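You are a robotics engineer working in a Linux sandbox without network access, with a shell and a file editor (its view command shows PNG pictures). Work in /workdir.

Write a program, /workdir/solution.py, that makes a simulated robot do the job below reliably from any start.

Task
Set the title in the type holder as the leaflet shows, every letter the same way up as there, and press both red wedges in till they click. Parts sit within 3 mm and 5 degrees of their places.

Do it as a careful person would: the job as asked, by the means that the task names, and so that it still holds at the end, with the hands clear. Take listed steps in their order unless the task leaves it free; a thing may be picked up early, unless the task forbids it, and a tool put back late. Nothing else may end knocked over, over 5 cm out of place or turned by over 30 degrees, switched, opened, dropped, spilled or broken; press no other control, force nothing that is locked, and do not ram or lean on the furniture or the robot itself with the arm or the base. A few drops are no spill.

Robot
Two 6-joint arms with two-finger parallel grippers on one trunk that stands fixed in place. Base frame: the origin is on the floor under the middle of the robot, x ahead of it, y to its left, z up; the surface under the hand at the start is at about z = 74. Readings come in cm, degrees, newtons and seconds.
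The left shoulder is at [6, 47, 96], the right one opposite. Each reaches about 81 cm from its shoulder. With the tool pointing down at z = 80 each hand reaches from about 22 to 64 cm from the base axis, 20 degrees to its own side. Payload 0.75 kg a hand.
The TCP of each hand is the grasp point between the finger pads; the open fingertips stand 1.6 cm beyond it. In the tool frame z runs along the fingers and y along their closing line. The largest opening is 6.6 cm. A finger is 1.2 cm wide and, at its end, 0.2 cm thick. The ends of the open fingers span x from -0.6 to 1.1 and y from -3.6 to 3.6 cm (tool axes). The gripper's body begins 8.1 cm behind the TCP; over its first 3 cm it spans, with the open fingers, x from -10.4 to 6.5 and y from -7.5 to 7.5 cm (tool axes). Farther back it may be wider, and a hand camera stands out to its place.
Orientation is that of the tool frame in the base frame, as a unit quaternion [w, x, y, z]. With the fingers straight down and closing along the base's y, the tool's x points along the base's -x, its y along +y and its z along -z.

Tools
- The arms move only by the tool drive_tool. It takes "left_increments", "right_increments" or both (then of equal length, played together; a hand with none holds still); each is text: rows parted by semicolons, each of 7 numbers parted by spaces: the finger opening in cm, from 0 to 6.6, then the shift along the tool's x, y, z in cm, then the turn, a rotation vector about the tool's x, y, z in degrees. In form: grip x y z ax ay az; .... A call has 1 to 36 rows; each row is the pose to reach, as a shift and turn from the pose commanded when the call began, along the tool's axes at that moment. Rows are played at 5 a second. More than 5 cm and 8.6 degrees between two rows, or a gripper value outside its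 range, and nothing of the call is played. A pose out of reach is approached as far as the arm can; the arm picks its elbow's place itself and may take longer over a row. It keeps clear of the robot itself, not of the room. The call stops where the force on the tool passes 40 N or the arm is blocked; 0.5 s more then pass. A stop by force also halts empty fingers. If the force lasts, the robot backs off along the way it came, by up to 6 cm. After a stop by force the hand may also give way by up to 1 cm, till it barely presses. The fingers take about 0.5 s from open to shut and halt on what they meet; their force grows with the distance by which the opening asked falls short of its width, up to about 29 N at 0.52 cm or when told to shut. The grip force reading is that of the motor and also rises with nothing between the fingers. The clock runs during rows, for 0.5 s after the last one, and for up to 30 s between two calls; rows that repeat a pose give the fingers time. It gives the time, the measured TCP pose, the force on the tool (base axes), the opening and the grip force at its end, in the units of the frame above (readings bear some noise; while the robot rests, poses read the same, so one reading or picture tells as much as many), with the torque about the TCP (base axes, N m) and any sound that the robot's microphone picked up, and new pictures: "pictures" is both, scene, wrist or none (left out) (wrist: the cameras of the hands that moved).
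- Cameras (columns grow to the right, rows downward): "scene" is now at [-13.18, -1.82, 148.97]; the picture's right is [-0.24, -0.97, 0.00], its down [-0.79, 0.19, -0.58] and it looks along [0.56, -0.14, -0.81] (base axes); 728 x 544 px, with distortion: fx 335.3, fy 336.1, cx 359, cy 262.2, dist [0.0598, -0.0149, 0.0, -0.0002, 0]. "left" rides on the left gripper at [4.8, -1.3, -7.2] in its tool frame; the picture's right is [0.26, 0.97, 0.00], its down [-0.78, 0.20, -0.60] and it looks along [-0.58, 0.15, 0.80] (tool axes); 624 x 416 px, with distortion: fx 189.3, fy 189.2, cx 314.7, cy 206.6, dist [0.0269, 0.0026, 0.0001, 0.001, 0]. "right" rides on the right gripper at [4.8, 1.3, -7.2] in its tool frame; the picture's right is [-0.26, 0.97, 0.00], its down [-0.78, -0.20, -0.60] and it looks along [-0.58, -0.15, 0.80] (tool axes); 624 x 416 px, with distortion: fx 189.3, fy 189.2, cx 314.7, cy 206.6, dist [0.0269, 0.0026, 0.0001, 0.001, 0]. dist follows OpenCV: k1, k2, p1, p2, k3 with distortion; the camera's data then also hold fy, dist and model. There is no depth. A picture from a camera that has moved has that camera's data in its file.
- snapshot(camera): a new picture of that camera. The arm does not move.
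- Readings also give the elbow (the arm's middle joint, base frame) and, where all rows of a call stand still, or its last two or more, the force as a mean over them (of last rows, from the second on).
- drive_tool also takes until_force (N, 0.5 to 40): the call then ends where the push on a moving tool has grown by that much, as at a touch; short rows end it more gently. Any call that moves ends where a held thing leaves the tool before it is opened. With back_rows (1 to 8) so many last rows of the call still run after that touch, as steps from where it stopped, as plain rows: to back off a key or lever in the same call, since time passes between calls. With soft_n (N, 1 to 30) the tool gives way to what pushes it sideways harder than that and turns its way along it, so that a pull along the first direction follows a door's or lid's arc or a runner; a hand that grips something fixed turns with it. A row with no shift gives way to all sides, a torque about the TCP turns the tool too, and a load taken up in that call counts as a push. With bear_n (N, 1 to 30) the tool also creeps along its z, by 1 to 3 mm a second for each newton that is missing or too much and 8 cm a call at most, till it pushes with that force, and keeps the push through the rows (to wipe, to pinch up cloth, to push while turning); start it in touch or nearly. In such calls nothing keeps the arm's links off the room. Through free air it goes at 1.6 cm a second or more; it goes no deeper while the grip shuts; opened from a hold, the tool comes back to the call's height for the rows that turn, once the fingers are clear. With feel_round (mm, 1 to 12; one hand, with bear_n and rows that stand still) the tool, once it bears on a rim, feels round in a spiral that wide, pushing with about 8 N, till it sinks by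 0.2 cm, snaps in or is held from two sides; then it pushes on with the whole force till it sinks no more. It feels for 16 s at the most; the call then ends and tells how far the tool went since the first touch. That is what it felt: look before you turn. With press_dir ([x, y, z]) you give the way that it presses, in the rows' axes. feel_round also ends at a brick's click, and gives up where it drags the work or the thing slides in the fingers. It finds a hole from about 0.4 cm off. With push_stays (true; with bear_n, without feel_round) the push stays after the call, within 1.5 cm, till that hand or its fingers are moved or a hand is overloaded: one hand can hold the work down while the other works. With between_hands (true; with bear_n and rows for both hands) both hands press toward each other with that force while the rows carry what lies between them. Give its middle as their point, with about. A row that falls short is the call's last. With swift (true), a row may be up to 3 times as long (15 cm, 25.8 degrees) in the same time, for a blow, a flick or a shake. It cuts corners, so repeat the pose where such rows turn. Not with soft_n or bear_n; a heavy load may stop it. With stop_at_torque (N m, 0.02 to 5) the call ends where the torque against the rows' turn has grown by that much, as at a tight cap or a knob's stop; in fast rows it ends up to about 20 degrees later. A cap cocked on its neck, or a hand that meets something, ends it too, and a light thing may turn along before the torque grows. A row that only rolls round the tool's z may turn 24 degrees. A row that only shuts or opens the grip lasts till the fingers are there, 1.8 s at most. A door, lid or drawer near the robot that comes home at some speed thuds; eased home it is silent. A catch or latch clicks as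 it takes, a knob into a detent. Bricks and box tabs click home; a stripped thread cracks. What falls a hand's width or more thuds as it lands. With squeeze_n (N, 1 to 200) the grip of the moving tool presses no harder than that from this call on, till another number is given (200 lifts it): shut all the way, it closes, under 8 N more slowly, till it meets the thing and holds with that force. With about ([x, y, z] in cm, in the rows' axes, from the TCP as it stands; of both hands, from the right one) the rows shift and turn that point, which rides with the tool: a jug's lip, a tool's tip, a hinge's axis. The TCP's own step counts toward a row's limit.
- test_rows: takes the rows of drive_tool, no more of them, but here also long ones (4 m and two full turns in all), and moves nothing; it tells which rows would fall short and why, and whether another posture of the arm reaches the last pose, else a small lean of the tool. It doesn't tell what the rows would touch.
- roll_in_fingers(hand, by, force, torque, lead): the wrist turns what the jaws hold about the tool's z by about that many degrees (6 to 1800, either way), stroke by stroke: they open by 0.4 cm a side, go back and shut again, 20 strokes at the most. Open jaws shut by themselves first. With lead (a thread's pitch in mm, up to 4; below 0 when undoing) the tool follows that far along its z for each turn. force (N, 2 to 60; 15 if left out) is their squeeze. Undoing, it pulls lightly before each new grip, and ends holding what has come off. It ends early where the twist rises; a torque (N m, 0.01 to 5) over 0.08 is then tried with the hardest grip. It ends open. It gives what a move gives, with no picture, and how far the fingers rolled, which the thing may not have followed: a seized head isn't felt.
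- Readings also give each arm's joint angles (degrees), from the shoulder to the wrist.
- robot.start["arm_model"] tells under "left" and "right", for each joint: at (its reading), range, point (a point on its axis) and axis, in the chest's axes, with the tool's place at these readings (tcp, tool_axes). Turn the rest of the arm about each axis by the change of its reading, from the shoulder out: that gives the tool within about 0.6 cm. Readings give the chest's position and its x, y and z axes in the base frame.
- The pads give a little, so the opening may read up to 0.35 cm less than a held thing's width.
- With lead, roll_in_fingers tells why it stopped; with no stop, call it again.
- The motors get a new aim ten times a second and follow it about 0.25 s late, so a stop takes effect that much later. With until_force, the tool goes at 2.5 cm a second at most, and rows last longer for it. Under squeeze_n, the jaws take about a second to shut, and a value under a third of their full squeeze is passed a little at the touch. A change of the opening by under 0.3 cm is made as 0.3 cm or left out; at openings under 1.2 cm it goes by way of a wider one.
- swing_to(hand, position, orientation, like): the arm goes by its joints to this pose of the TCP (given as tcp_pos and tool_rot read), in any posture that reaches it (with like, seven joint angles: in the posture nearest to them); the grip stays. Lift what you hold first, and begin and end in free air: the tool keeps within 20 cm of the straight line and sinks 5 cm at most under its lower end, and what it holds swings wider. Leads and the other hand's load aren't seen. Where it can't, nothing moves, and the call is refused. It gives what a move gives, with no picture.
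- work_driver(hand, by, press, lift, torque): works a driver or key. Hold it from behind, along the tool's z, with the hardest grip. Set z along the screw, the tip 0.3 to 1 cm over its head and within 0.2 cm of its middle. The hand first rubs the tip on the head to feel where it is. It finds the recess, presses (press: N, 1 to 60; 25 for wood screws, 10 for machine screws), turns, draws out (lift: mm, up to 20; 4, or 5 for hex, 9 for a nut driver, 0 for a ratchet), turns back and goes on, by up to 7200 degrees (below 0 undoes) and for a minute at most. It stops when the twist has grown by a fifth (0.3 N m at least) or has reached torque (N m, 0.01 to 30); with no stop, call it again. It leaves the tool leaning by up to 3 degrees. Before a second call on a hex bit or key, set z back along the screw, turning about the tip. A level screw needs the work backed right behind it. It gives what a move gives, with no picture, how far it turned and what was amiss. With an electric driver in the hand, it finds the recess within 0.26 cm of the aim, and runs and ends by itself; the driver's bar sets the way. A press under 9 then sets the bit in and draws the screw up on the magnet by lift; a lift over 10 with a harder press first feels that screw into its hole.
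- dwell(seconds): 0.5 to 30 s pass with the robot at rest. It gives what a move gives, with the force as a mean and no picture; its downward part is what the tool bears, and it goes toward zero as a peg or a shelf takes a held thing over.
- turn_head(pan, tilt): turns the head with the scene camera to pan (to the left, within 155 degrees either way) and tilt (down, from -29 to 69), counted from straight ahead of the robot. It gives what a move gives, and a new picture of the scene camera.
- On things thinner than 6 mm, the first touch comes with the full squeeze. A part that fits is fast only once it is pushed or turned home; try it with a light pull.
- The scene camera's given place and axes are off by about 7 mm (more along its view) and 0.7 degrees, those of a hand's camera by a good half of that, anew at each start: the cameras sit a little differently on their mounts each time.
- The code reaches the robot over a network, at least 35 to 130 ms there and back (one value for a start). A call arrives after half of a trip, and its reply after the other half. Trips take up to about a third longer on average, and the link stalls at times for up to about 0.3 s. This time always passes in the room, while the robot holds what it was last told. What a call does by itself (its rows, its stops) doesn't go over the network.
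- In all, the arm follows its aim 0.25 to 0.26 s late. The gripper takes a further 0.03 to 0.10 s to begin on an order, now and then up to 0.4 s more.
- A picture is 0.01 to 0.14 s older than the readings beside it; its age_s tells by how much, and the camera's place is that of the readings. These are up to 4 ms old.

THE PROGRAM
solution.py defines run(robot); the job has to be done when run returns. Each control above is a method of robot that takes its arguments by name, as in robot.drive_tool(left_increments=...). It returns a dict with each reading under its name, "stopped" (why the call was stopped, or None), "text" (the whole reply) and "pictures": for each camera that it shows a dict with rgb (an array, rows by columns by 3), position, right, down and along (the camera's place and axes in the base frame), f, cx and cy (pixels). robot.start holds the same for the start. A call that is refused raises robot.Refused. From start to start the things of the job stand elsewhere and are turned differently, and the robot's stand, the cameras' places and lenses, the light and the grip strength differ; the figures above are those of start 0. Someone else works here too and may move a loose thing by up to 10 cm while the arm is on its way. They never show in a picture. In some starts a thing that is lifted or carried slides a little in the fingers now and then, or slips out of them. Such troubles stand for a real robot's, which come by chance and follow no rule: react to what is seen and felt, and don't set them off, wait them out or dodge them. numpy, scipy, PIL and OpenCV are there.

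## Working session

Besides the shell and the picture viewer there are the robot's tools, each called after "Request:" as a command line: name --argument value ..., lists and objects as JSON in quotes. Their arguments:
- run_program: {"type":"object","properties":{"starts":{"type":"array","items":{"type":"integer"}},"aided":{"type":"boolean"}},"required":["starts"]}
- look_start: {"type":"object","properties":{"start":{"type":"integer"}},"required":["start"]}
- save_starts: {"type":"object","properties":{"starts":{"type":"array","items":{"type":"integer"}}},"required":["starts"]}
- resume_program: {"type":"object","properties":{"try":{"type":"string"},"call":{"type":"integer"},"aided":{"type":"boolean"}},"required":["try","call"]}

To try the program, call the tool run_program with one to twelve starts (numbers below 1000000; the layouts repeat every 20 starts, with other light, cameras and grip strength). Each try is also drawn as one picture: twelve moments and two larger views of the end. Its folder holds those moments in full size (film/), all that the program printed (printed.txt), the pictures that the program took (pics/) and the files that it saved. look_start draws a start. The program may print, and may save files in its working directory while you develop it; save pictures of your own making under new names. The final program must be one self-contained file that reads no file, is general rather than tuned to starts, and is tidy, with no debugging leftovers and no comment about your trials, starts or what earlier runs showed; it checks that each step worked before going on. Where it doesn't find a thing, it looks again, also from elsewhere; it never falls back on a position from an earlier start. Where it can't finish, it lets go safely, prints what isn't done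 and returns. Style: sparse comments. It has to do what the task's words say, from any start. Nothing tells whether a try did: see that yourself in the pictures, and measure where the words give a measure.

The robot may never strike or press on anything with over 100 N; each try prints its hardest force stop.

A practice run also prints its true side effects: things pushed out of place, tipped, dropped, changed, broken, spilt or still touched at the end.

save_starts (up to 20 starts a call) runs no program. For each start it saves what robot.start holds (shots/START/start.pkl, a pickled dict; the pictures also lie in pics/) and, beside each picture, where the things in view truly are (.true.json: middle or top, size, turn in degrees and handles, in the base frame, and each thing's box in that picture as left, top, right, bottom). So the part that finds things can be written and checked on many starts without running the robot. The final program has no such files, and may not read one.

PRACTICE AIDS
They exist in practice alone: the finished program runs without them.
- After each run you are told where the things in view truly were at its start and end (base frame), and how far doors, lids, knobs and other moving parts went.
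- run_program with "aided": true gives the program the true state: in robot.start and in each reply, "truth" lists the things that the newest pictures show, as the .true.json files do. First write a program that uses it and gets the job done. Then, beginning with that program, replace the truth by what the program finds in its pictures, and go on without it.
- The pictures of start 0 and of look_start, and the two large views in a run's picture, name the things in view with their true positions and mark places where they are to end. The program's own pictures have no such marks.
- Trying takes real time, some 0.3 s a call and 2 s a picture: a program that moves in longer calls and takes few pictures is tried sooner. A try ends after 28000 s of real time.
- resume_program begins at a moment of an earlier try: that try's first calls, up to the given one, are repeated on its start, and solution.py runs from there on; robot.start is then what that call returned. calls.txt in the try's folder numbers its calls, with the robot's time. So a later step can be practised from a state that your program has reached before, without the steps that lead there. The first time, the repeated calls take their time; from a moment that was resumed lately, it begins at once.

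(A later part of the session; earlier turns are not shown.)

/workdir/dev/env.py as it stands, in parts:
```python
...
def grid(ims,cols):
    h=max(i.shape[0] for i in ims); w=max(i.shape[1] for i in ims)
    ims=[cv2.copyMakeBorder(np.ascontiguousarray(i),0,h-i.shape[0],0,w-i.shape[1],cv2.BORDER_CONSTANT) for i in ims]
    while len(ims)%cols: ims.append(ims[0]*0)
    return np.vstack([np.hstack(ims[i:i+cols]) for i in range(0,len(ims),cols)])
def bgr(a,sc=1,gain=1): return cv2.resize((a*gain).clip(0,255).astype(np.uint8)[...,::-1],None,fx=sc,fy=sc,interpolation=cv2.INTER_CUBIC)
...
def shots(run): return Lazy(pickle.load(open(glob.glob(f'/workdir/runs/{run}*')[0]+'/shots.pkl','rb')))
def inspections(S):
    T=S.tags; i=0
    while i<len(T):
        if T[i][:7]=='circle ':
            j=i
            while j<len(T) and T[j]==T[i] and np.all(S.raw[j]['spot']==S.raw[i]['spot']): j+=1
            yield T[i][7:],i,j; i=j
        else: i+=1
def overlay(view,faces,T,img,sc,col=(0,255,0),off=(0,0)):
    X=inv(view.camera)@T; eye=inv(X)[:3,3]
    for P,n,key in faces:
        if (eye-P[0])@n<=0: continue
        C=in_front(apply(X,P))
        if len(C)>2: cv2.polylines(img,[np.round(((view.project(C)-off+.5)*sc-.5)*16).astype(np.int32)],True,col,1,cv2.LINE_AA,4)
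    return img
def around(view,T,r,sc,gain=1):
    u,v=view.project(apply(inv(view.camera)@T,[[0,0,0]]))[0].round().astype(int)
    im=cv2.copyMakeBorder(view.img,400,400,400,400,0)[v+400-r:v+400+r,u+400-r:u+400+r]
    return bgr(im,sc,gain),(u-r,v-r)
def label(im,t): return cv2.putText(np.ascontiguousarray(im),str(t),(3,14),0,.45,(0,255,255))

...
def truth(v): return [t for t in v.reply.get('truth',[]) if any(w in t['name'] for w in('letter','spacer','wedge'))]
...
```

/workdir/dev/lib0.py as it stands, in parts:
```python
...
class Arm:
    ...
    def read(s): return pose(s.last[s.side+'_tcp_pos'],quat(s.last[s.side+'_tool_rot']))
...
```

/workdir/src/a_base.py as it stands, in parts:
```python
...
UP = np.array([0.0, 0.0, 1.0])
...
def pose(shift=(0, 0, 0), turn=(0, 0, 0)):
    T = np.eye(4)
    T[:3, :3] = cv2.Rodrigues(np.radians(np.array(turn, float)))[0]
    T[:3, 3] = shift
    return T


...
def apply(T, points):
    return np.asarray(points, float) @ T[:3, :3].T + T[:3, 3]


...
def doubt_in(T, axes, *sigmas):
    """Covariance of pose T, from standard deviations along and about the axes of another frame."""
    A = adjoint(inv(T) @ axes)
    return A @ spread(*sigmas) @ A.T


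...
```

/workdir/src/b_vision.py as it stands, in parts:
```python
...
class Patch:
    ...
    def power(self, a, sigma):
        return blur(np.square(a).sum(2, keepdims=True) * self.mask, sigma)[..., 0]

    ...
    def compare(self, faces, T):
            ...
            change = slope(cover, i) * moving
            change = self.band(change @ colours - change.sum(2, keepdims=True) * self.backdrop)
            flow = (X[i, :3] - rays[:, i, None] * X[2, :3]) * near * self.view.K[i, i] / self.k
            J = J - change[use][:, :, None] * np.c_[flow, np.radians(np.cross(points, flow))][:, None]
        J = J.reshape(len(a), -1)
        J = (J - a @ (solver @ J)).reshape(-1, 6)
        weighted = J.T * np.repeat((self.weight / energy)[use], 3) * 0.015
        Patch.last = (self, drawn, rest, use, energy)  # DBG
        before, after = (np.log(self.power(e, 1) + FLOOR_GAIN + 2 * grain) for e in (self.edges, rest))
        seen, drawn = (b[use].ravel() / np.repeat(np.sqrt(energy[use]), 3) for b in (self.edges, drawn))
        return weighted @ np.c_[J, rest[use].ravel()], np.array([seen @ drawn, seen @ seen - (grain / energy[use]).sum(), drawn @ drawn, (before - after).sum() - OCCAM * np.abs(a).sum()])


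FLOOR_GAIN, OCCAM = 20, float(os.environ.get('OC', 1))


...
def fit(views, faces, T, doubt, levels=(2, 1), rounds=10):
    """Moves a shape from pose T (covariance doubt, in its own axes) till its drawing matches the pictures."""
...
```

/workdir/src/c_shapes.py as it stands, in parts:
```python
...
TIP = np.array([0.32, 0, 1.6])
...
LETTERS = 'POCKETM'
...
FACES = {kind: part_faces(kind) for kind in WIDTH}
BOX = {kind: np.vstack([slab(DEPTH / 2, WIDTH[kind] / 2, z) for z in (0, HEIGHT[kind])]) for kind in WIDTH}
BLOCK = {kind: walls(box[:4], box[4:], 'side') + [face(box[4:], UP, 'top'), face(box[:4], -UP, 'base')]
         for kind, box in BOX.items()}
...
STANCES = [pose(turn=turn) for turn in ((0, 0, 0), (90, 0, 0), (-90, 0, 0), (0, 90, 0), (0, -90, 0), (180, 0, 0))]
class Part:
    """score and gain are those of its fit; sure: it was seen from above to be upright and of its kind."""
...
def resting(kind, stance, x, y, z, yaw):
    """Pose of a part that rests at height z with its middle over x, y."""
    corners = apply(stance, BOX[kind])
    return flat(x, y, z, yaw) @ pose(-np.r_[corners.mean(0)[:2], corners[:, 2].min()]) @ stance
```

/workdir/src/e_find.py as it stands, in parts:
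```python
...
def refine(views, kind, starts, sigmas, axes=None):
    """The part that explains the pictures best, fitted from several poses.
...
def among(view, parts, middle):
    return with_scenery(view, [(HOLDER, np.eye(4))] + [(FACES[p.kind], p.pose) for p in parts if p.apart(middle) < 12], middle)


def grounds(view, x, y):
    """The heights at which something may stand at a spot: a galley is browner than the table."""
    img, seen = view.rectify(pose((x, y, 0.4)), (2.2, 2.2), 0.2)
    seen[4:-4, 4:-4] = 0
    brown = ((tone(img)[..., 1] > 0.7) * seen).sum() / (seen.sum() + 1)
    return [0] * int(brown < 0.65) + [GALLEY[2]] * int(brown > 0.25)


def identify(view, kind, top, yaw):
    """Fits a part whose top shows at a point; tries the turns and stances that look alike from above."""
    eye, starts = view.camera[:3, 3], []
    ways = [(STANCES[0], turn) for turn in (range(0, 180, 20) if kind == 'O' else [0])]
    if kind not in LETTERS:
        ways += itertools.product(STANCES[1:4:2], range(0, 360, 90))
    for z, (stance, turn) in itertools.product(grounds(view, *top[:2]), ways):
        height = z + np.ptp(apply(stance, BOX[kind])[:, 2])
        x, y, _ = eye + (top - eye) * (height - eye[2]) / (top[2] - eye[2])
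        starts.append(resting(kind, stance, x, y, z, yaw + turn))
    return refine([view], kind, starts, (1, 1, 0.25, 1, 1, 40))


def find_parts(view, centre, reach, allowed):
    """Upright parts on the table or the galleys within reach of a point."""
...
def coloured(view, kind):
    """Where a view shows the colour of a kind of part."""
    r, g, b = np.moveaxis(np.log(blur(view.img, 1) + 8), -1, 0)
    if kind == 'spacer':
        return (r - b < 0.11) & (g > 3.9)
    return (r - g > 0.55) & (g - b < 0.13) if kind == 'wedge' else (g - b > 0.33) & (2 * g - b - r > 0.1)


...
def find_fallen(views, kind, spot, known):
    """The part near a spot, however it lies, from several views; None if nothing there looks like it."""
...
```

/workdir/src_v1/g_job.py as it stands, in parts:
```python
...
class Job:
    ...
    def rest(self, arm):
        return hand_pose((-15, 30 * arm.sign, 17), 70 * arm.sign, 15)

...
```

```bash
cd /workdir && cat > dev/w1.py <<'EOF'
exec(open('/workdir/dev/env.py').read())
S=shots('016_start14')
ins=list(inspections(S)); print(ins)
k,i,j=[x for x in ins if x[1]>=233][0]
ims=[]
for n in range(i,j):
    v=S[n]; im,off=around(v,pose(np.r_[v.spot[:2],2.5]),45,4)
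    ims.append(label(im,n))
S2=shots('016_start15'); ins=list(inspections(S2)); print(ins)
for n in (127,128,147,149):
    v=S2[n]; print(n,v.tag)
    c=getattr(v,'spot',None)
    m=coloured(v,'wedge')&(v.free>0); lab,N=ndimage.label(m); sz=np.bincount(lab.ravel())[1:]; b=sz.argmax()+1
    cy,cx=ndimage.center_of_mass(lab==b); cy,cx=int(cy),int(cx)
    im=cv2.copyMakeBorder(v.img,400,400,400,400,0)[cy+355:cy+445,cx+355:cx+445]
    ims.append(label(bgr(im,4),n))
cv2.imwrite('v/a.png',grid(ims,4))
EOF
OMP_NUM_THREADS=1 python3 dev/w1.py
```

```text
[('P', 24, 28), ('P', 33, 37), ('P', 42, 46), ('P', 51, 55), ('P', 57, 61), ('P', 66, 70), ('P', 72, 76), ('P', 78, 82), ('P', 84, 88), ('P', 90, 94), ('P', 96, 100), ('P', 102, 106), ('P', 121, 125), ('P', 130, 134), ('P', 139, 143), ('O', 159, 163), ('O', 166, 170), ('O', 175, 179), ('K', 202, 206), ('wedge', 233, 237), ('wedge', 239, 243), ('wedge', 245, 249), ('wedge', 251, 255), ('wedge', 257, 261)]
[('C', 36, 40), ('C', 45, 49), ('C', 52, 56), ('C', 61, 65), ('T', 94, 98), ('T', 101, 105), ('T', 110, 114)]
127 survey
128 pick wedge
147 put wedge
149 survey
```

View /workdir/v/a.png

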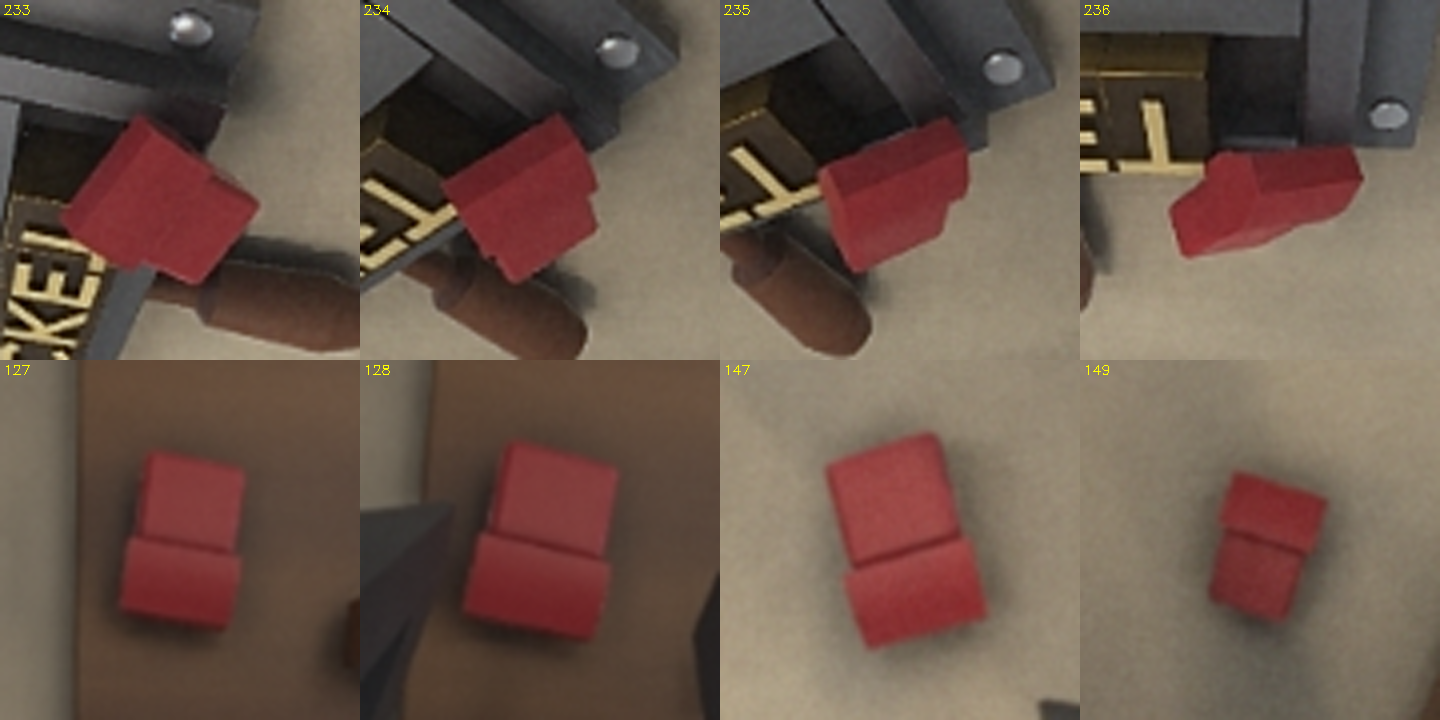

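```bash
cd /workdir && cat > dev/w2.py <<'EOF'
exec(open('/workdir/dev/env.py').read())
S=shots('016_start14')
i,j=233,237
vs=[S[n] for n in range(i,j)]; known=[Part(k,T) for k,T in vs[0].known]; spot=vs[0].spot
t=time.time(); p=find_fallen(vs,'wedge',spot,known); print(p,time.time()-t,find_fallen.dbg)
views=[among(v,known,np.r_[spot[:2],2]) for v in vs]
mid=find_fallen.dbg[0][0]; centred=pose(-1.65*UP); doubt=doubt_in(centred,np.eye(4),2,2,2,60,60,60)
fits=[]
for R in Rotation.random(150,random_state=1):
    fits.append(fit(views,FACES['wedge'],pose(mid,R.as_rotvec(degrees=True))@centred,doubt,(3,2),8))
fits.sort(key=lambda f:-f.gain)
fits=[fit(views,FACES['wedge'],f.pose,doubt,(2,1),10) for f in fits[:8]]
fits.sort(key=lambda f:-f.gain)
for f in fits: print(Part('wedge',f.pose,f.match,f.gain))
ims=[]
for T in (p.pose,fits[0].pose):
  for v in vs:
    im,off=around(v,pose(np.r_[v.spot[:2],2.5]),45,3); ims.append(overlay(v,FACES['wedge'],T,np.ascontiguousarray(im),3,off=off))
cv2.imwrite('v/a.png',grid(ims,4))
EOF
OMP_NUM_THREADS=1 python3 dev/w2.py
```

```text
wedge(3.8 5.7 1.61 58 up[-0.53  0.82 -0.2 ] q0.52/4109) 7.385517597198486 [array([[3.83, 5.71, 3.1 ]]), np.float32(0.68874246), array([0.47, 4.6 , 0.47, 3.94]), array([0.43, 4.17, 0.45, 3.92]), array([0.55, 6.94, 0.55, 6.89]), array([0.52, 4.11, 0.52, 4.09])]
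wedge(3.8 5.7 1.60 58 up[-0.53  0.82 -0.21] q0.52/4108)
wedge(3.8 5.7 1.65 59 up[-0.52  0.83 -0.19] q0.53/4096)
wedge(3.8 5.7 1.61 -122 up[ 0.53 -0.82 -0.2 ] q0.52/4096)
wedge(3.8 5.7 1.61 -122 up[ 0.53 -0.82 -0.2 ] q0.52/4094)
wedge(3.8 5.7 1.59 -121 up[ 0.53 -0.82 -0.21] q0.52/4086)
wedge(3.8 5.7 1.61 58 up[-0.53  0.82 -0.21] q0.52/4040)
wedge(3.6 5.7 1.73 -123 up[ 0.52 -0.86  0.  ] q0.50/2403)
wedge(3.8 5.7 1.65 -134 up[0.6  0.78 0.15] q0.56/2295)
```

View /workdir/v/a.png

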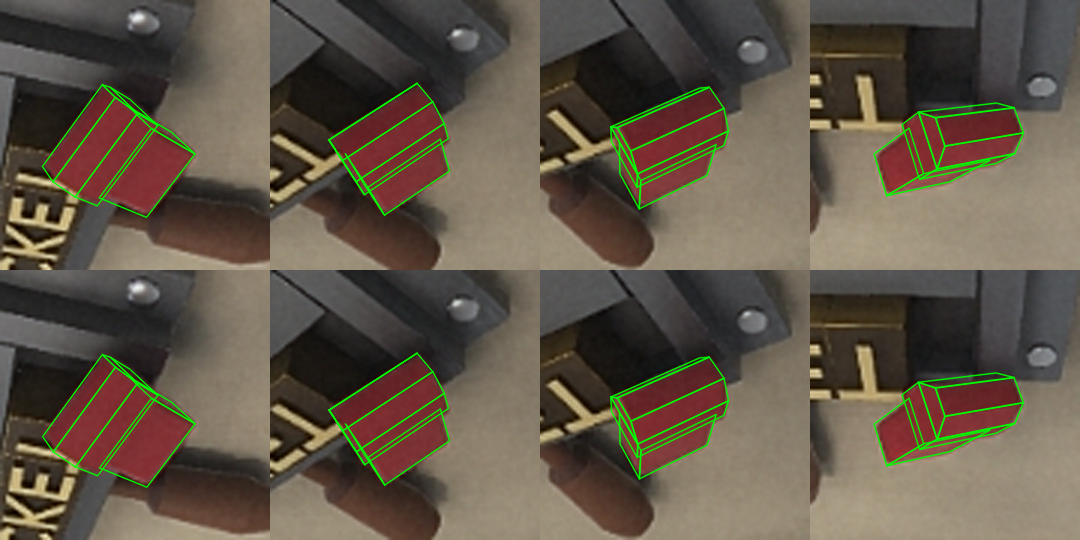

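```bash
cd /workdir && n=$(grep -n "INSPECT wedge" runs/016_start14/log.txt | head -1 | cut -d: -f1); sed -n "$((n-3)),\$p" runs/016_start14/log.txt | grep -v "mv .* g 6.5" | cut -c1-170 | head -70
```

```text
   mv l t1777 [ 0.34 10.05  6.4 ] err [-0.05  0.12 -0.13] 0.4 F [7.0, -5.5, -1.4] g 6.6
   mv l t1780 [-0.65  8.94  6.4 ] err [-0.13  0.03 -0.03] 0.2 F [-1.4, 1.7, 0.8] g 6.6
   mv l t1783 [-1.62  6.14  6.4 ] err [ 0.04  0.02 -0.01] 0.0 F [-5.5, 6.5, 1.7] g 6.6
  INSPECT wedge [4.08 5.71] wedge(3.8 5.7 1.59 58 up[-0.54  0.82 -0.2 ] q0.54/4146) [0.54 4.15 0.54 4.11]
PLAN 15.3 wedge(3.8 5.7 1.59 58 up[-0.54  0.82 -0.2 ] q0.54/4146) <wedge ('left', -90, -30)> wedge(-11.0 -7.0 0.00 30 up[0. 1. 0.] q0.00/0)
   mv l t1796 [5.71 7.3  8.83] err [-0.02  0.08  0.26] 0.3 F [-3.0, 1.7, 1.8] g 3.5
   mv l t1798 [5.71 7.3  6.83] err [-0.16  0.05 -0.32] 0.6 F [-6.8, 5.4, 1.2] g 3.5
  relocated [wedge(3.8 5.7 1.64 58 up[-0.53  0.82 -0.19] q0.68/2715)]
   mv l t1800 [5.02 6.78 5.64] err [-0.12 -0.15 -0.23] 0.4 F [9.3, -5.5, -1.5] g 3.5
   creep [-0.03  0.03 -0.06] err [ 0.02 -0.03  0.08] F [ 8.9 -6.6 -2. ]
   creep [-0.16 -0.09 -0.45] err [ 0.04 -0.    0.42] F [ 1.7 -1.5 -1. ]
  gripped 0.0 [0.11 0.03 0.43]
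TROUBLE not picked
   mv l t1812 [ 3.78  9.69 11.  ] err [-0.06  0.19  0.14] 0.4 F [-2.1, 2.4, -1.7] g 6.6
  seen [spacer(-5.0 17.3 0.81 100 q0.71/945!)]
   mv l t1821 [ 2.64 11.59  6.4 ] err [ 0.18 -0.09 -0.36] 0.5 F [0.5, 0.1, 0.7] g 6.6
   mv l t1824 [-0.02 10.3   6.4 ] err [0.11 0.05 0.09] 0.2 F [6.1, -5.8, -1.5] g 6.6
   mv l t1827 [-1.01  9.19  6.4 ] err [-0.04 -0.04 -0.29] 0.4 F [1.9, -1.3, 1.2] g 6.6
   mv l t1830 [-1.98  6.4   6.4 ] err [-0.01  0.05  0.25] 0.2 F [-5.3, 7.4, 0.9] g 6.6
  INSPECT wedge [3.71 5.96] wedge(3.8 5.7 1.61 58 up[-0.53  0.82 -0.2 ] q0.54/3961) [0.54 3.96 0.54 3.95]
PLAN 16.3 wedge(3.8 5.7 1.61 58 up[-0.53  0.82 -0.2 ] q0.54/3961) <wedge ('left', -90, -48)> wedge(-11.0 -7.0 0.00 60 up[0. 1. 0.] q0.00/0)
   mv l t1844 [5.27 7.4  8.74] err [ 0.08 -0.28  0.2 ] 0.2 F [5.0, -5.0, -2.1] g 3.5
   mv l t1846 [5.27 7.4  6.74] err [-0.07 -0.06  0.05] 0.4 F [0.7, -0.5, 2.1] g 3.5
  relocated [wedge(3.8 5.6 1.63 57 up[-0.53  0.83 -0.19] q0.59/2259)]
   mv l t1848 [4.63 6.83 5.51] err [0.14 0.05 0.17] 0.5 F [0.9, 0.9, 1.9] g 3.5
   creep [-0.29 -0.16 -0.46] err [-0.06  0.03 -0.14] F [-1.7  0.   0.6]
   creep [-0.1  -0.13 -0.23] err [-0.11  0.11 -0.34] F [-3.7  2.1  2.5]
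  gripped 2.36 [-0.27 -0.13 -0.23]
TROUBLE not picked
  seen [spacer(-5.0 17.3 0.81 99 q0.69/955!)]
  INSPECT wedge [3.52 6.01] wedge(3.7 5.7 1.68 -122 up[ 0.56 -0.81 -0.15] q0.58/4270) [0.58 4.27 0.57 4.2 ]
PLAN 13.9 wedge(3.7 5.7 1.68 -122 up[ 0.56 -0.81 -0.15] q0.58/4270) <wedge ('left', 90, -30)> wedge(-11.0 -7.0 0.00 -150 up[ 0. -1.  0.] q0.00/0)
   mv l t1891 [5.46 7.49 8.84] err [0.16 0.14 0.06] 0.5 F [1.1, -0.1, 1.4] g 3.47
   mv l t1893 [5.47 7.49 6.84] err [-0.06 -0.21  0.26] 0.4 F [-4.6, 1.9, 0.8] g 3.47
  relocated [wedge(3.7 5.6 1.71 -123 up[ 0.56 -0.82 -0.14] q0.65/2887)]
   mv l t1895 [4.82 6.83 5.64] err [-0.12 -0.04 -0.22] 0.6 F [0.3, -0.8, 1.7] g 3.47
   creep [-0.02 -0.09 -0.07] err [-0.03  0.02  0.01] F [ 0.5 -0.4  1.6]
   creep [-0.11 -0.14 -0.38] err [-0.07 -0.01 -0.03] F [-1.8  0.1  2.3]
  gripped 2.36 [ 0.    0.04 -0.05]
TROUBLE not picked
   mv l t1908 [ 3.69  9.68 11.  ] err [ 0.09 -0.02  0.4 ] 0.4 F [-1.8, 1.4, -1.3] g 6.6
  seen [spacer(-5.1 17.3 0.82 99 q0.70/877!)]
   mv l t1917 [ 2.41 11.66  6.4 ] err [ 0.09  0.15 -0.31] 0.3 F [-3.2, 2.0, 0.3] g 6.6
   mv l t1920 [-0.25 10.37  6.4 ] err [-0.3   0.03 -0.27] 0.4 F [6.8, -5.6, -1.5] g 6.6
   mv l t1922 [-1.24  9.26  6.4 ] err [-0.11  0.1  -0.26] 0.5 F [-1.1, -0.3, 1.1] g 6.6
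   mv l t1926 [-2.21  6.47  6.4 ] err [ 0.12 -0.04  0.24] 0.4 F [-5.5, 6.2, 0.8] g 6.6
  INSPECT wedge [3.48 6.03] wedge(3.7 5.7 1.65 59 up[-0.56  0.81 -0.16] q0.56/4131) [0.56 4.13 0.56 4.12]
PLAN 17.1 wedge(3.7 5.7 1.65 59 up[-0.56  0.81 -0.16] q0.56/4131) <wedge ('left', -90, -30)> wedge(-11.0 -7.0 0.00 30 up[0. 1. 0.] q0.00/0)
   mv l t1938 [5.48 7.47 8.82] err [-0.12  0.08 -0.37] 0.3 F [3.1, -1.5, 1.1] g 3.5
   mv l t1940 [5.48 7.47 6.82] err [-0.07 -0.06  0.23] 0.3 F [-5.7, 3.4, 1.1] g 3.5
  relocated [wedge(3.7 5.6 1.66 58 up[-0.56  0.82 -0.15] q0.67/2716)]
   mv l t1942 [4.88 6.83 5.59] err [-0.23  0.07 -0.41] 1.1 F [-5.6, 3.3, 2.5] g 3.5
   creep [ 0.09 -0.21  0.13] err [ 0.07 -0.08  0.07] F [ 2.2 -1.9  0.7]
   creep [-0.18 -0.07 -0.44] err [0.09 0.04 0.29] F [-1.5  0.7  0.7]
  gripped 0.0 [0.33 0.33 0.12]
TROUBLE not picked
   mv l t1955 [ 3.7   9.66 11.  ] err [ 0.32 -0.09  0.39] 0.7 F [0.5, 0.2, -2.7] g 6.6
  seen [spacer(-5.1 17.4 0.82 99 q0.70/831!)]
   mv l t1963 [ 1.66 10.65  6.4 ] err [-0.08  0.17 -0.21] 0.4 F [1.4, -1.3, 1.6] g 6.6
   mv l t1965 [0.42 9.84 6.4 ] err [-0.05 -0.04 -0.03] 0.1 F [7.1, -6.1, -1.4] g 6.6
   mv l t1968 [-1.25  7.39  6.4 ] err [ 0.21 -0.17  0.43] 0.7 F [-4.9, 5.7, 0.3] g 6.6
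   mv l t1971 [-1.55  5.93  6.4 ] err [-0.1   0.01 -0.  ] 0.1 F [-6.9, 6.7, 1.2] g 6.6
  INSPECT wedge [4.15 5.5 ] wedge(4.0 5.0 1.25 34 up[-0.56  0.73 -0.38] q0.50/2510) [0.5  2.51 0.48 2.49]
PLAN inf wedge(4.0 5.0 1.25 34 up[-0.56  0.73 -0.38] q0.50/2510) <wedge ('right', -90, 42)> wedge(-11.0 -7.0 0.00 -180 q0.00/0)
   mv l t1984 [-15.  30.  17.] err [-0.19 -0.2  -0.02] 0.2 F [4.0, -1.5, 0.3] g 6.6
   !! 1988.6 [] None ['right hand out of reach, approached as far as the arm can: row 18 (row 18: joint 2 at its end (1 is at the shoulder); short by 1.0 cm and 3.0 degre
   mv r t1989 [-7.87 -4.19  7.42] err [ 3.43 -1.7   1.91] 14.0 F [-6.8, -3.7, 1.2] g 3.44
   !! 1990.5 [] None ['right hand out of reach, approached as far as the arm can: row 6 (row 6: joint 2 at its end (1 is at the shoulder); short by 0.7 cm and 2.0 degrees
   mv r t1990 [-7.87 -4.19  7.42] err [ 3.09 -1.03  4.62] 11.3 F [-3.2, -1.9, 1.0] g 3.44
Traceback (most recent call last):
```

```bash
cd /workdir; grep -h relocated runs/01[56]*/log.txt | cut -c14-100 | awk '{print}' | head -50; cat dev/det.py dev/ly.py
```

```text
spacer(-11.8 5.1 -0.07 -0 q0.86)]
spacer(-3.7 6.5 1.27 88 up[0.87 0.48 0.12] q0.11)]
spacer(-2.2 4.3 0.96 -180 q0.94)]
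wedge(2.0 5.5 0.87 -180 q0.74)]
spacer(-4.4 7.9 2.58 -106 up[ 0.35 -0.46  0.82] q0.66)]
spacer(-2.2 4.2 0.82 -0 q0.94)]
spacer(-4.5 7.1 3.04 -88 up[ 0.17 -0.97  0.15] q0.17)]
spacer(-2.3 4.2 0.86 -0 q0.93)]
wedge(-2.2 5.2 1.64 -179 up[-0.04  0.89  0.46] q0.55)]
wedge(-2.2 5.2 1.59 1 up[ 0.03 -0.9   0.44] q0.51)]
wedge(-2.2 5.2 1.59 -179 up[-0.04  0.9   0.43] q0.68)]
wedge(-11.9 -5.6 0.03 179 up[0. 1. 0.] q0.56)]
wedge(-11.9 -2.6 -0.18 -0 up[-0.   -1.   -0.06] q0.76)]
wedge(-11.8 -1.8 0.01 -1 q0.41)]
wedge(-11.9 -3.3 0.09 -1 q0.70)]
wedge(-11.9 -2.0 0.02 -0 q0.37)]
wedge(-11.7 -1.6 -0.04 -1 q0.51)]
wedge(-11.8 -1.7 -0.00 -1 q0.52)]
wedge(-11.8 -2.1 0.02 -1 q0.48)]
wedge(-11.7 -1.7 -0.01 -1 q0.46)]
wedge(-11.7 -1.6 -0.02 -1 q0.53)]
wedge(-11.7 -1.7 -0.02 -0 q0.50)]
wedge(-11.9 -2.0 -0.01 -1 q0.38)]
wedge(-11.8 -1.9 -0.02 -0 q0.44)]
wedge(-11.7 -1.7 0.01 0 q0.49)]
wedge(-11.7 -1.7 -0.03 -0 q0.52)]
wedge(-11.7 -1.7 -0.01 -0 q0.51)]
wedge(2.2 5.6 1.09 1 q0.57)]
wedge(1.6 5.6 0.84 -171 up[-0.76 -0.62 -0.17] q0.24)]
wedge(2.3 5.7 1.01 -0 q0.34)]
wedge(2.1 5.7 1.60 0 up[ 0.99  0.14 -0.06] q0.35)]
wedge(2.2 5.6 1.01 -179 q0.44)]
P(2.0 -5.3 0.77 1 up[ 1.    0.03 -0.  ] q0.94/2132)]
P(-10.9 0.1 -0.26 91 up[ 0.05  0.01 -1.  ] q0.86/1324)]
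P(-11.1 -0.1 -0.15 179 up[ 1.   -0.02 -0.  ] q0.75/831)]
P(-10.9 -0.1 -0.10 -121 up[ 1.   -0.02 -0.01] q0.38/773)]
P(-11.0 -0.3 -0.11 -121 up[-1.    0.    0.03] q0.54/754)]
P(-11.1 0.2 -0.14 -90 up[ 1.   -0.01  0.02] q0.30/745)]
P(-11.1 0.2 -0.11 -90 up[1.   0.01 0.02] q0.29/744)]
P(-11.1 0.2 -0.13 -90 up[1.   0.02 0.02] q0.29/812)]
P(-11.1 0.2 -0.09 -91 up[1.   0.01 0.03] q0.38/857)]
P(-11.1 0.2 -0.09 -90 up[1.   0.02 0.02] q0.33/760)]
P(-11.1 0.2 -0.12 -90 up[1.   0.01 0.02] q0.36/872)]
P(-11.1 0.2 -0.12 90 up[-1.   -0.02 -0.01] q0.46/807)]
P(2.3 -3.6 0.75 91 up[ 0.01  0.82 -0.57] q0.88/3384)]
P(-12.1 -5.1 -0.28 -121 up[-0.01 -1.   -0.02] q0.71/1194)]
P(-16.1 0.3 -0.29 -121 up[ 0.   -1.    0.01] q0.85/1555)]
O(2.2 -3.3 0.71 -178 up[ 1.   -0.05 -0.04] q0.75/2063)]
O(2.2 -3.2 0.78 -178 up[ 1.   -0.05 -0.03] q0.75/2009)]
wedge(3.8 5.7 1.64 58 up[-0.53  0.82 -0.19] q0.68/2715)]
# detector against truth on stored pick/survey/put views
exec(open('dev/env.py').read())
tot=np.zeros(4); Z={}; Q=[]; miss=[]
for run in (sys.argv[1:] or RUNS[1:]):
  S=shots(run); gains={}
  for n,v in enumerate(S):
    if v.side=='scene' or 'truth' not in v.reply: continue
    if v.tag=='calibrate' and not hasattr(v,'gains'):
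        img,seen=v.rectify(pose(RIM*UP),(.5,6),.25); g=np.median(img[seen>0],0); gains[v.side]=g.mean()/g
    if v.tag[:4] not in('pick','surv','put ') or v.reply[v.side+'_grip_force']>20 or v.camera[2,2]>-.75: continue
    v.img=v.img*np.float32(gains.get(v.side,1)); th=[Part(k,T) for (k,T),t in zip(things(v),truth(v)) if t.get('tilt',0)<5]
    if v.tag=='survey': c,r=v.camera[:3,3],13
    else: c,r=apply(v.tool,TIP),5
    F=find_parts(v,c,r,lambda x,y:abs(x)>5.2 or abs(y)>9.5)
    for p in F:
        t=min(th,key=lambda t:t.apart(p.middle)); dy=(yaw_of(p.pose)-yaw_of(t.pose)+90)%180-90 if p.kind in SYMMETRIC else (yaw_of(p.pose)-yaw_of(t.pose)+180)%360-180
        if t.apart(p.middle)>1.5 or t.kind!=p.kind or abs(dy)>10: print('FALSE',run[-6:],n,v.tag,p,t); tot[2]+=1
        else:
            tot[0]+=1; dz=p.pose[2,3]-t.pose[2,3]
            if r==5: Z.setdefault(p.kind,[]).append(dz)
            Q.append(p.score)
            if abs(dz)>.5 and r==5: print('Z',run[-6:],n,v.tag,p,t)
    for t in th:
        if not t.on_holder() and t.apart(c)<(2 if r==5 else 5) and not any(p.apart(t.middle)<1.5 for p in F): print('MISS',run[-6:],n,v.tag,t); tot[1]+=1
print(tot,np.percentile(Q,[2,10,50]),{k:'%.2f±%.2f'%(np.mean(z),np.std(z)) for k,z in Z.items()})
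exec(open('dev/env.py').read())
for run in ['013_start7','014_start4','014_start6','014_start13']:
  for n,v in enumerate(shots(run)):
    if v.side=='scene' or not truth(v) or v.tag[:4] not in('pick','surv','lost') or v.reply[v.side+'_grip_force']>20 or v.camera[2,2]>-.75: continue
    c,r=(apply(v.tool,TIP),5) if v.tag[:4]=='pick' else (v.camera[:3,3],13)
    th=[(Part(k,T),t) for (k,T),t in zip(things(v),truth(v))]
    for p in find_parts(v,c,r,lambda x,y:abs(x)>5.2 or abs(y)>9.5):
        q,t=min(th,key=lambda t:t[0].apart(p.middle))
        if t['tilt']>5 or q.kind!=p.kind or q.apart(p.middle)>1.5: print(run[-2:],n,v.tag,p,q.kind,t['tilt'],'%.1f'%q.apart(p.middle))
```

```bash
cd /workdir && cat > dev/w3.py <<'EOF'
exec(open('/workdir/dev/env.py').read())
S=shots('016_start14')
ims=[]
for i,j in ((66,70),(96,100)):
  vs=[S[n] for n in range(i,j)]; known=[Part(k,T) for k,T in vs[0].known]; spot=vs[0].spot
  p=find_fallen(vs,'P',spot,known); print(p,find_fallen.dbg[-1])
  v=S[j]; print(v.tag)
  q=refine([among(v,known,p.middle)],'P',[pose((x,y,0))@p.pose for x in(-.45,0,.45) for y in (-.45,0,.45)],(.6,.6,.15,2,2,10)); print(q)
  for w,T in [(w,p.pose) for w in vs[:3]]+[(v,q.pose)]:
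    im,off=around(w,pose(p.middle),36,3,1.3); ims.append(im.copy())
    if i==66: ims.append(overlay(w,BLOCK['P'],T,np.ascontiguousarray(im),3,off=off))
cv2.imwrite('v/a.png',grid(ims,4))
EOF
OMP_NUM_THREADS=1 python3 dev/w3.py
```

```text
P(-11.1 0.2 -0.12 -88 up[ 1.   -0.01  0.02] q0.74/1930) [0.74 1.93 0.56 1.33]
pick P
P(-11.1 0.2 -0.14 -91 up[ 1.   -0.    0.03] q0.68/827)
P(-11.1 0.2 -0.17 -89 up[1.   0.   0.05] q0.65/1934) [0.65 1.93 0.53 1.53]
pick P
P(-11.1 0.2 -0.19 -90 up[1.   0.01 0.05] q0.77/1014)
```

View /workdir/v/a.png

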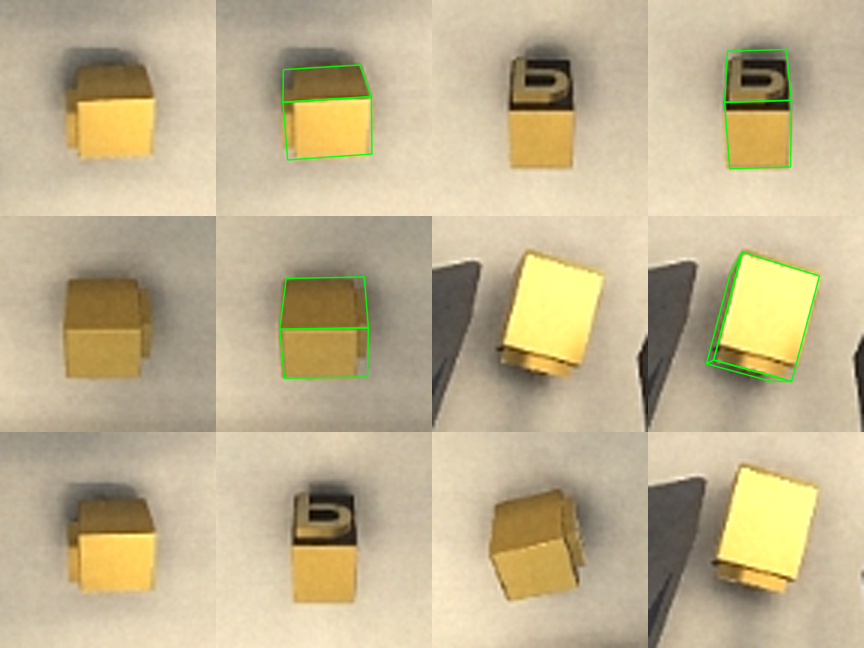

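```bash
cd /workdir && rm -rf src_v3 && cp -r src src_v3 && python3 - <<'EOF'
import re
def sub(f,a,b,n=1):
    s=open(f).read(); assert s.count(a)>=1,(f,a); assert n==0 or s.count(a)==n,(f,a,s.count(a)); open(f,'w').write(s.replace(a,b))
f='src/b_vision.py'
sub(f,"""        before, after = (np.log(self.power(e, 1) + FLOOR_GAIN + 2 * grain) for e in (self.edges, rest))
        seen, drawn = (b[use].ravel() / np.repeat(np.sqrt(energy[use]), 3) for b in (self.edges, drawn))
        return weighted @ np.c_[J, rest[use].ravel()], np.array([seen @ drawn, seen @ seen - (grain / energy[use]).sum(), drawn @ drawn, (before - after).sum() - OCCAM * np.abs(a).sum()])


FLOOR_GAIN, OCCAM = 20, float(os.environ.get('OC', 1))
""","""        before, after = (np.log(self.power(e, 1) + 20 + 2 * grain).sum() for e in (self.edges, rest))
        seen, drawn = (b[use].ravel() / np.repeat(np.sqrt(energy[use]), 3) for b in (self.edges, drawn))
        sums = seen @ drawn, seen @ seen - (grain / energy[use]).sum(), drawn @ drawn, before - after - np.abs(a).sum()
        return weighted @ np.c_[J, rest[use].ravel()], np.array(sums)
""")
f='src/e_find.py'
sub(f,"""    ways = [(STANCES[0], turn) for turn in (range(0, 180, 20) if kind == 'O' else [0])]
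    if kind not in LETTERS:
        ways += itertools.product(STANCES[1:4:2], range(0, 360, 90))
    for z, (stance, turn) in itertools.product(grounds(view, *top[:2]), ways):
        height = z + np.ptp(apply(stance, BOX[kind])[:, 2])
        x, y, _ = eye + (top - eye) * (height - eye[2]) / (top[2] - eye[2])
        starts.append(resting(kind, stance, x, y, z, yaw + turn))
""","""    ways = [(STANCES[0], turn, 0) for turn in (range(0, 180, 20) if kind == 'O' else [0])]
    if kind not in LETTERS:
        ways += itertools.product(STANCES[1:4:2], range(0, 360, 90), [0])
    if kind == 'wedge':
        ways += itertools.product(STANCES[1:2], (0, 180), (-0.65, 0.9))
    for z, (stance, turn, along) in itertools.product(grounds(view, *top[:2]), ways):
        height = z + np.ptp(apply(stance, BOX[kind])[:, 2])
        x, y, _ = eye + (top - eye) * (height - eye[2]) / (top[2] - eye[2])
        starts.append(resting(kind, stance, x, y, z, yaw + turn) @ pose(along * UP))
""")
EOF
cat > dev/ly2.py <<'EOF'
exec(open('dev/env.py').read())
S=shots('016_start15')
for n in (127,128,129,147,148,149,150):
    v=S[n]; c,r=(apply(v.tool,TIP),5) if v.tag[:4]!='surv' else (v.camera[:3,3],13)
    print(n,v.tag,[p for p in find_parts(v,c,r,lambda x,y:abs(x)>5.2 or abs(y)>9.5) if p.kind=='wedge'],[(t['tilt']) for t in truth(v) if 'wedge' in t['name']])
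EOF
export OMP_NUM_THREADS=1; python3 dev/ly2.py; (python3 dev/ly.py > v/ly.txt &) ; time python3 dev/det.py | tail -20; cat v/ly.txt
```

```text
127 survey [] [93, 0]
128 pick wedge [] [93, 0]
129 survey [] [93, 0]
147 put wedge [] [93, 93]
148 pick wedge [] [93, 93]
149 survey [] [93, 93]
150 pick wedge [] [93, 93]
MISS 009 12 survey wedge(0.4 -20.0 0.75 11 q0.00/0)
MISS start3 12 survey wedge(6.5 -18.9 0.75 17 q0.00/0)
MISS start5 41 survey K(-1.5 16.2 0.85 0 q0.00/0)
MISS start6 11 survey O(2.3 -21.8 0.85 108 q0.00/0)
MISS start6 12 survey M(7.5 -20.3 0.85 21 q0.00/0)
MISS start7 12 survey O(-9.1 -20.4 0.85 101 q0.00/0)
[382.   6.   0.   0.] [0.75 0.8  0.87] {'P': '-0.13±0.08', 'O': '-0.11±0.07', 'C': '-0.05±0.07', 'T': '-0.03±0.05', 'K': '-0.10±0.03', 'E': '-0.19±0.06', 'wedge': '0.04±0.06', 'spacer': '0.01±0.08', 'M': '-0.12±0.14'}
13 30 lost wedge wedge(-20.3 3.0 0.04 12 q0.70/35!) wedge 94 1.0
real	1m14.087s
user	1m13.086s
sys	0m0.482s
```

```bash
cd /workdir && sed -i 's/Q.append(p.score)/Q.append((p.score,p.gain))/; s/np.percentile(Q,\[2,10,50\])/np.percentile(Q,[0,1,3,10,50],axis=0).T/' dev/det.py && export OMP_NUM_THREADS=1; python3 dev/det.py | tail -2; cat > dev/t.py <<'EOF'
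exec(open('dev/env.py').read())
S=shots('014_start13'); v=S[30]
p=[p for p in find_parts(v,v.camera[:3,3],13,lambda x,y:abs(x)>5.2 or abs(y)>9.5) if p.kind=='wedge'][0]; print(p,v.camera[:3,3])
im,off=around(v,pose(p.middle),30,5,1); cv2.imwrite('v/a.png',grid([im.copy(),overlay(v,FACES['wedge'],p.pose,np.ascontiguousarray(im),5,off=off)],2))
EOF
python3 dev/t.py
```

```text
[382.   6.   0.   0.] [[   0.66    0.74    0.76    0.8     0.87]
 [ 101.42  339.05  510.75  724.09 1573.57]] {'P': '-0.13±0.08', 'O': '-0.11±0.07', 'C': '-0.05±0.07', 'T': '-0.03±0.05', 'K': '-0.10±0.03', 'E': '-0.19±0.06', 'wedge': '0.04±0.06', 'spacer': '0.01±0.08', 'M': '-0.12±0.14'}
wedge(-20.3 3.0 0.04 12 q0.70/35!) [-10.04   1.28  19.57]
```

View /workdir/v/a.png

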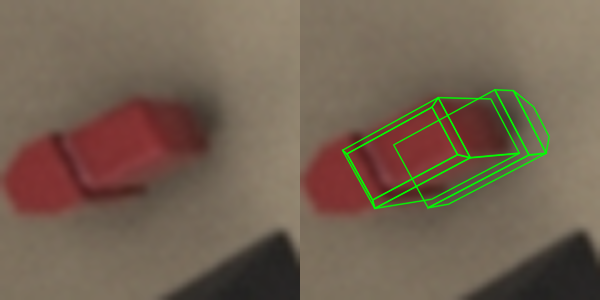

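```bash
cd /workdir && grep -h -B4 "down at" runs/016*/log.txt runs/015_start1[01]/log.txt | grep -E "creep|down at" | sed -E 's/creep \[.* (-?[0-9.]+) *\] err \[.* (-?[0-9.]+) *\] F \[.* (-?[0-9.]+) *\]/\1:\2:\3/; s/ +/ /g' | tr -d '\n' | sed -E 's/(down at \[[^]]*\])/\1\n/g' | head -40
```

```text
 -0.8:-0.08:1.8 -0.64:0.27:2.7 down at [0.23 0.11 0.27]
 -0.8:-0.03:1.3 -0.57:0.06:1. -0.35:0.34:4.5 down at [ 0.06 -0.18 0.05]
 -0.8:0.08:1.2 -0.76:-0.06:1. -0.35:0.29:3.4 down at [-0.01 -0.11 -0.11]
 -0.8:-0.15:0.2 -0.43:0.04:1.2 -0.35:0.26:3.3 down at [-0.1 -0.04 -0.05]
 -0.8:0.05:1.5 -0.49:0.07:1.9 -0.35:0.25:3.3 down at [ 0.12 -0.19 -0.02]
 -0.8:0.03:0.5 -0.62:-0.04:0. -0.35:0.27:7.4 down at [ 0.03 0.05 -0.11]
 -0.8:0.09:1.4 -0.58:0.01:0.5 -0.35:0.17:2.5 -0.35:0.35:7. down at [ 0.07 -0.19 -0.17]
 -0.8:-0.02:1.8 -0.35:0.01:0.5 -0.35:0.13:1.9 -0.35:0.38:6.1 down at [ 0.06 0.15 -0.22]
 -0.8:-0.03:1.4 -0.68:-0.08:0.8 -0.35:0.29:2.6 down at [ 0.07 0.04 -0.13]
 -0.8:-0.04:0.1 -0.49:0.1:0. -0.35:0.22:4.6 down at [-0.21 -0.02 -0.03]
 -0.8:0.04:2. -0.67:0.01:0.5 -0.35:0.18:3.8 -0.35:0.38:6.7 down at [ 0.31 -0.34 -0.11]
 -0.8:0.07:1.3 -0.4:0.05:1.1 -0.35:0.28:6.8 down at [ 0.02 -0.2 -0.02]
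 -0.8:0.06:0.7 -0.59:-0.04:1.3 -0.35:0.28:3.7 down at [ 0.08 -0.09 -0.11]
 -0.8:-0.05:1. -0.53:0.:1.3 -0.35:0.33:7.6 down at [-0.17 -0.12 -0.01]
 -0.8:-0.03:0.4 -0.77:0.14:0.3 -0.35:0.25:3.2 down at [0.21 0.21 0.05]
 -0.8:-0.02:2.3 -0.4:-0.06:1.2 -0.35:0.37:4. down at [ 0.13 -0.06 -0.03]
 -0.8:-0.15:0.4 -0.35:0.16:0.1 -0.35:0.03:3.5 -0.35:0.35:8. down at [-0.11 -0.1 -0.2 ]
 -0.8:-0.1:1.7 -0.6:0.07:2.4 -0.35:0.36:4.5 down at [0.19 0.13 0.08]
 -0.8:-0.1:1.9 -0.61:-0.08:0.4 -0.35:0.27:4.6 down at [-0.02 0.11 -0.16]
 -0.8:0.09:0.7 -0.61:-0.12:1.8 -0.35:0.36:2.9 down at [-0.02 0.24 -0.11]
 -0.8:0.09:1.7 -0.56:0.01:1.7 -0.35:0.33:4.3 down at [ 0.02 0.07 -0.01]
 -0.8:0.05:0.8 -0.43:0.06:2.3 -0.35:0.34:5.3 down at [ 0.05 -0.23 0.05]
 -0.8:0.36:1.2 down at [-0.04 0.04 0.57]
 -0.8:0.04:1.3 -0.59:0.05:0.9 -0.35:0.21:3.3 down at [ 0.16 -0.11 -0.09]
 -0.8:0.02:0.6 -0.53:0.18:1.1 -0.35:0.2:4.7 -0.35:0.35:8.8 down at [0.14 0.17 0.03]
 -0.8:-0.01:1.9 -0.35:-0.09:3.4 -0.35:0.34:6.1 down at [-0.34 -0.11 -0.11]
 -0.8:0.11:2.1 -0.56:-0.11:1.5 -0.35:0.36:5. down at [ 0.2 -0.24 -0.1 ]
 -0.8:0.73:13. down at [0.09 0.16 1.03]
 -0.8:-0.02:0.1 -0.44:0.19:1.6 -0.35:0.24:5.1 down at [ 0.17 -0.13 0.08]
 -0.8:-0.15:1.2 -0.35:0.07:0.4 -0.35:0.31:5.5 down at [ 0.07 0.06 -0.07]
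 -0.8:-0.17:0.7 -0.35:0.22:1.8 down at [-0.07 0.18 0.01]
 -0.8:-0.03:1.5 -0.48:0.19:0.1 -0.35:0.26:5.7 down at [ 0.18 -0.06 0.1 ]
```

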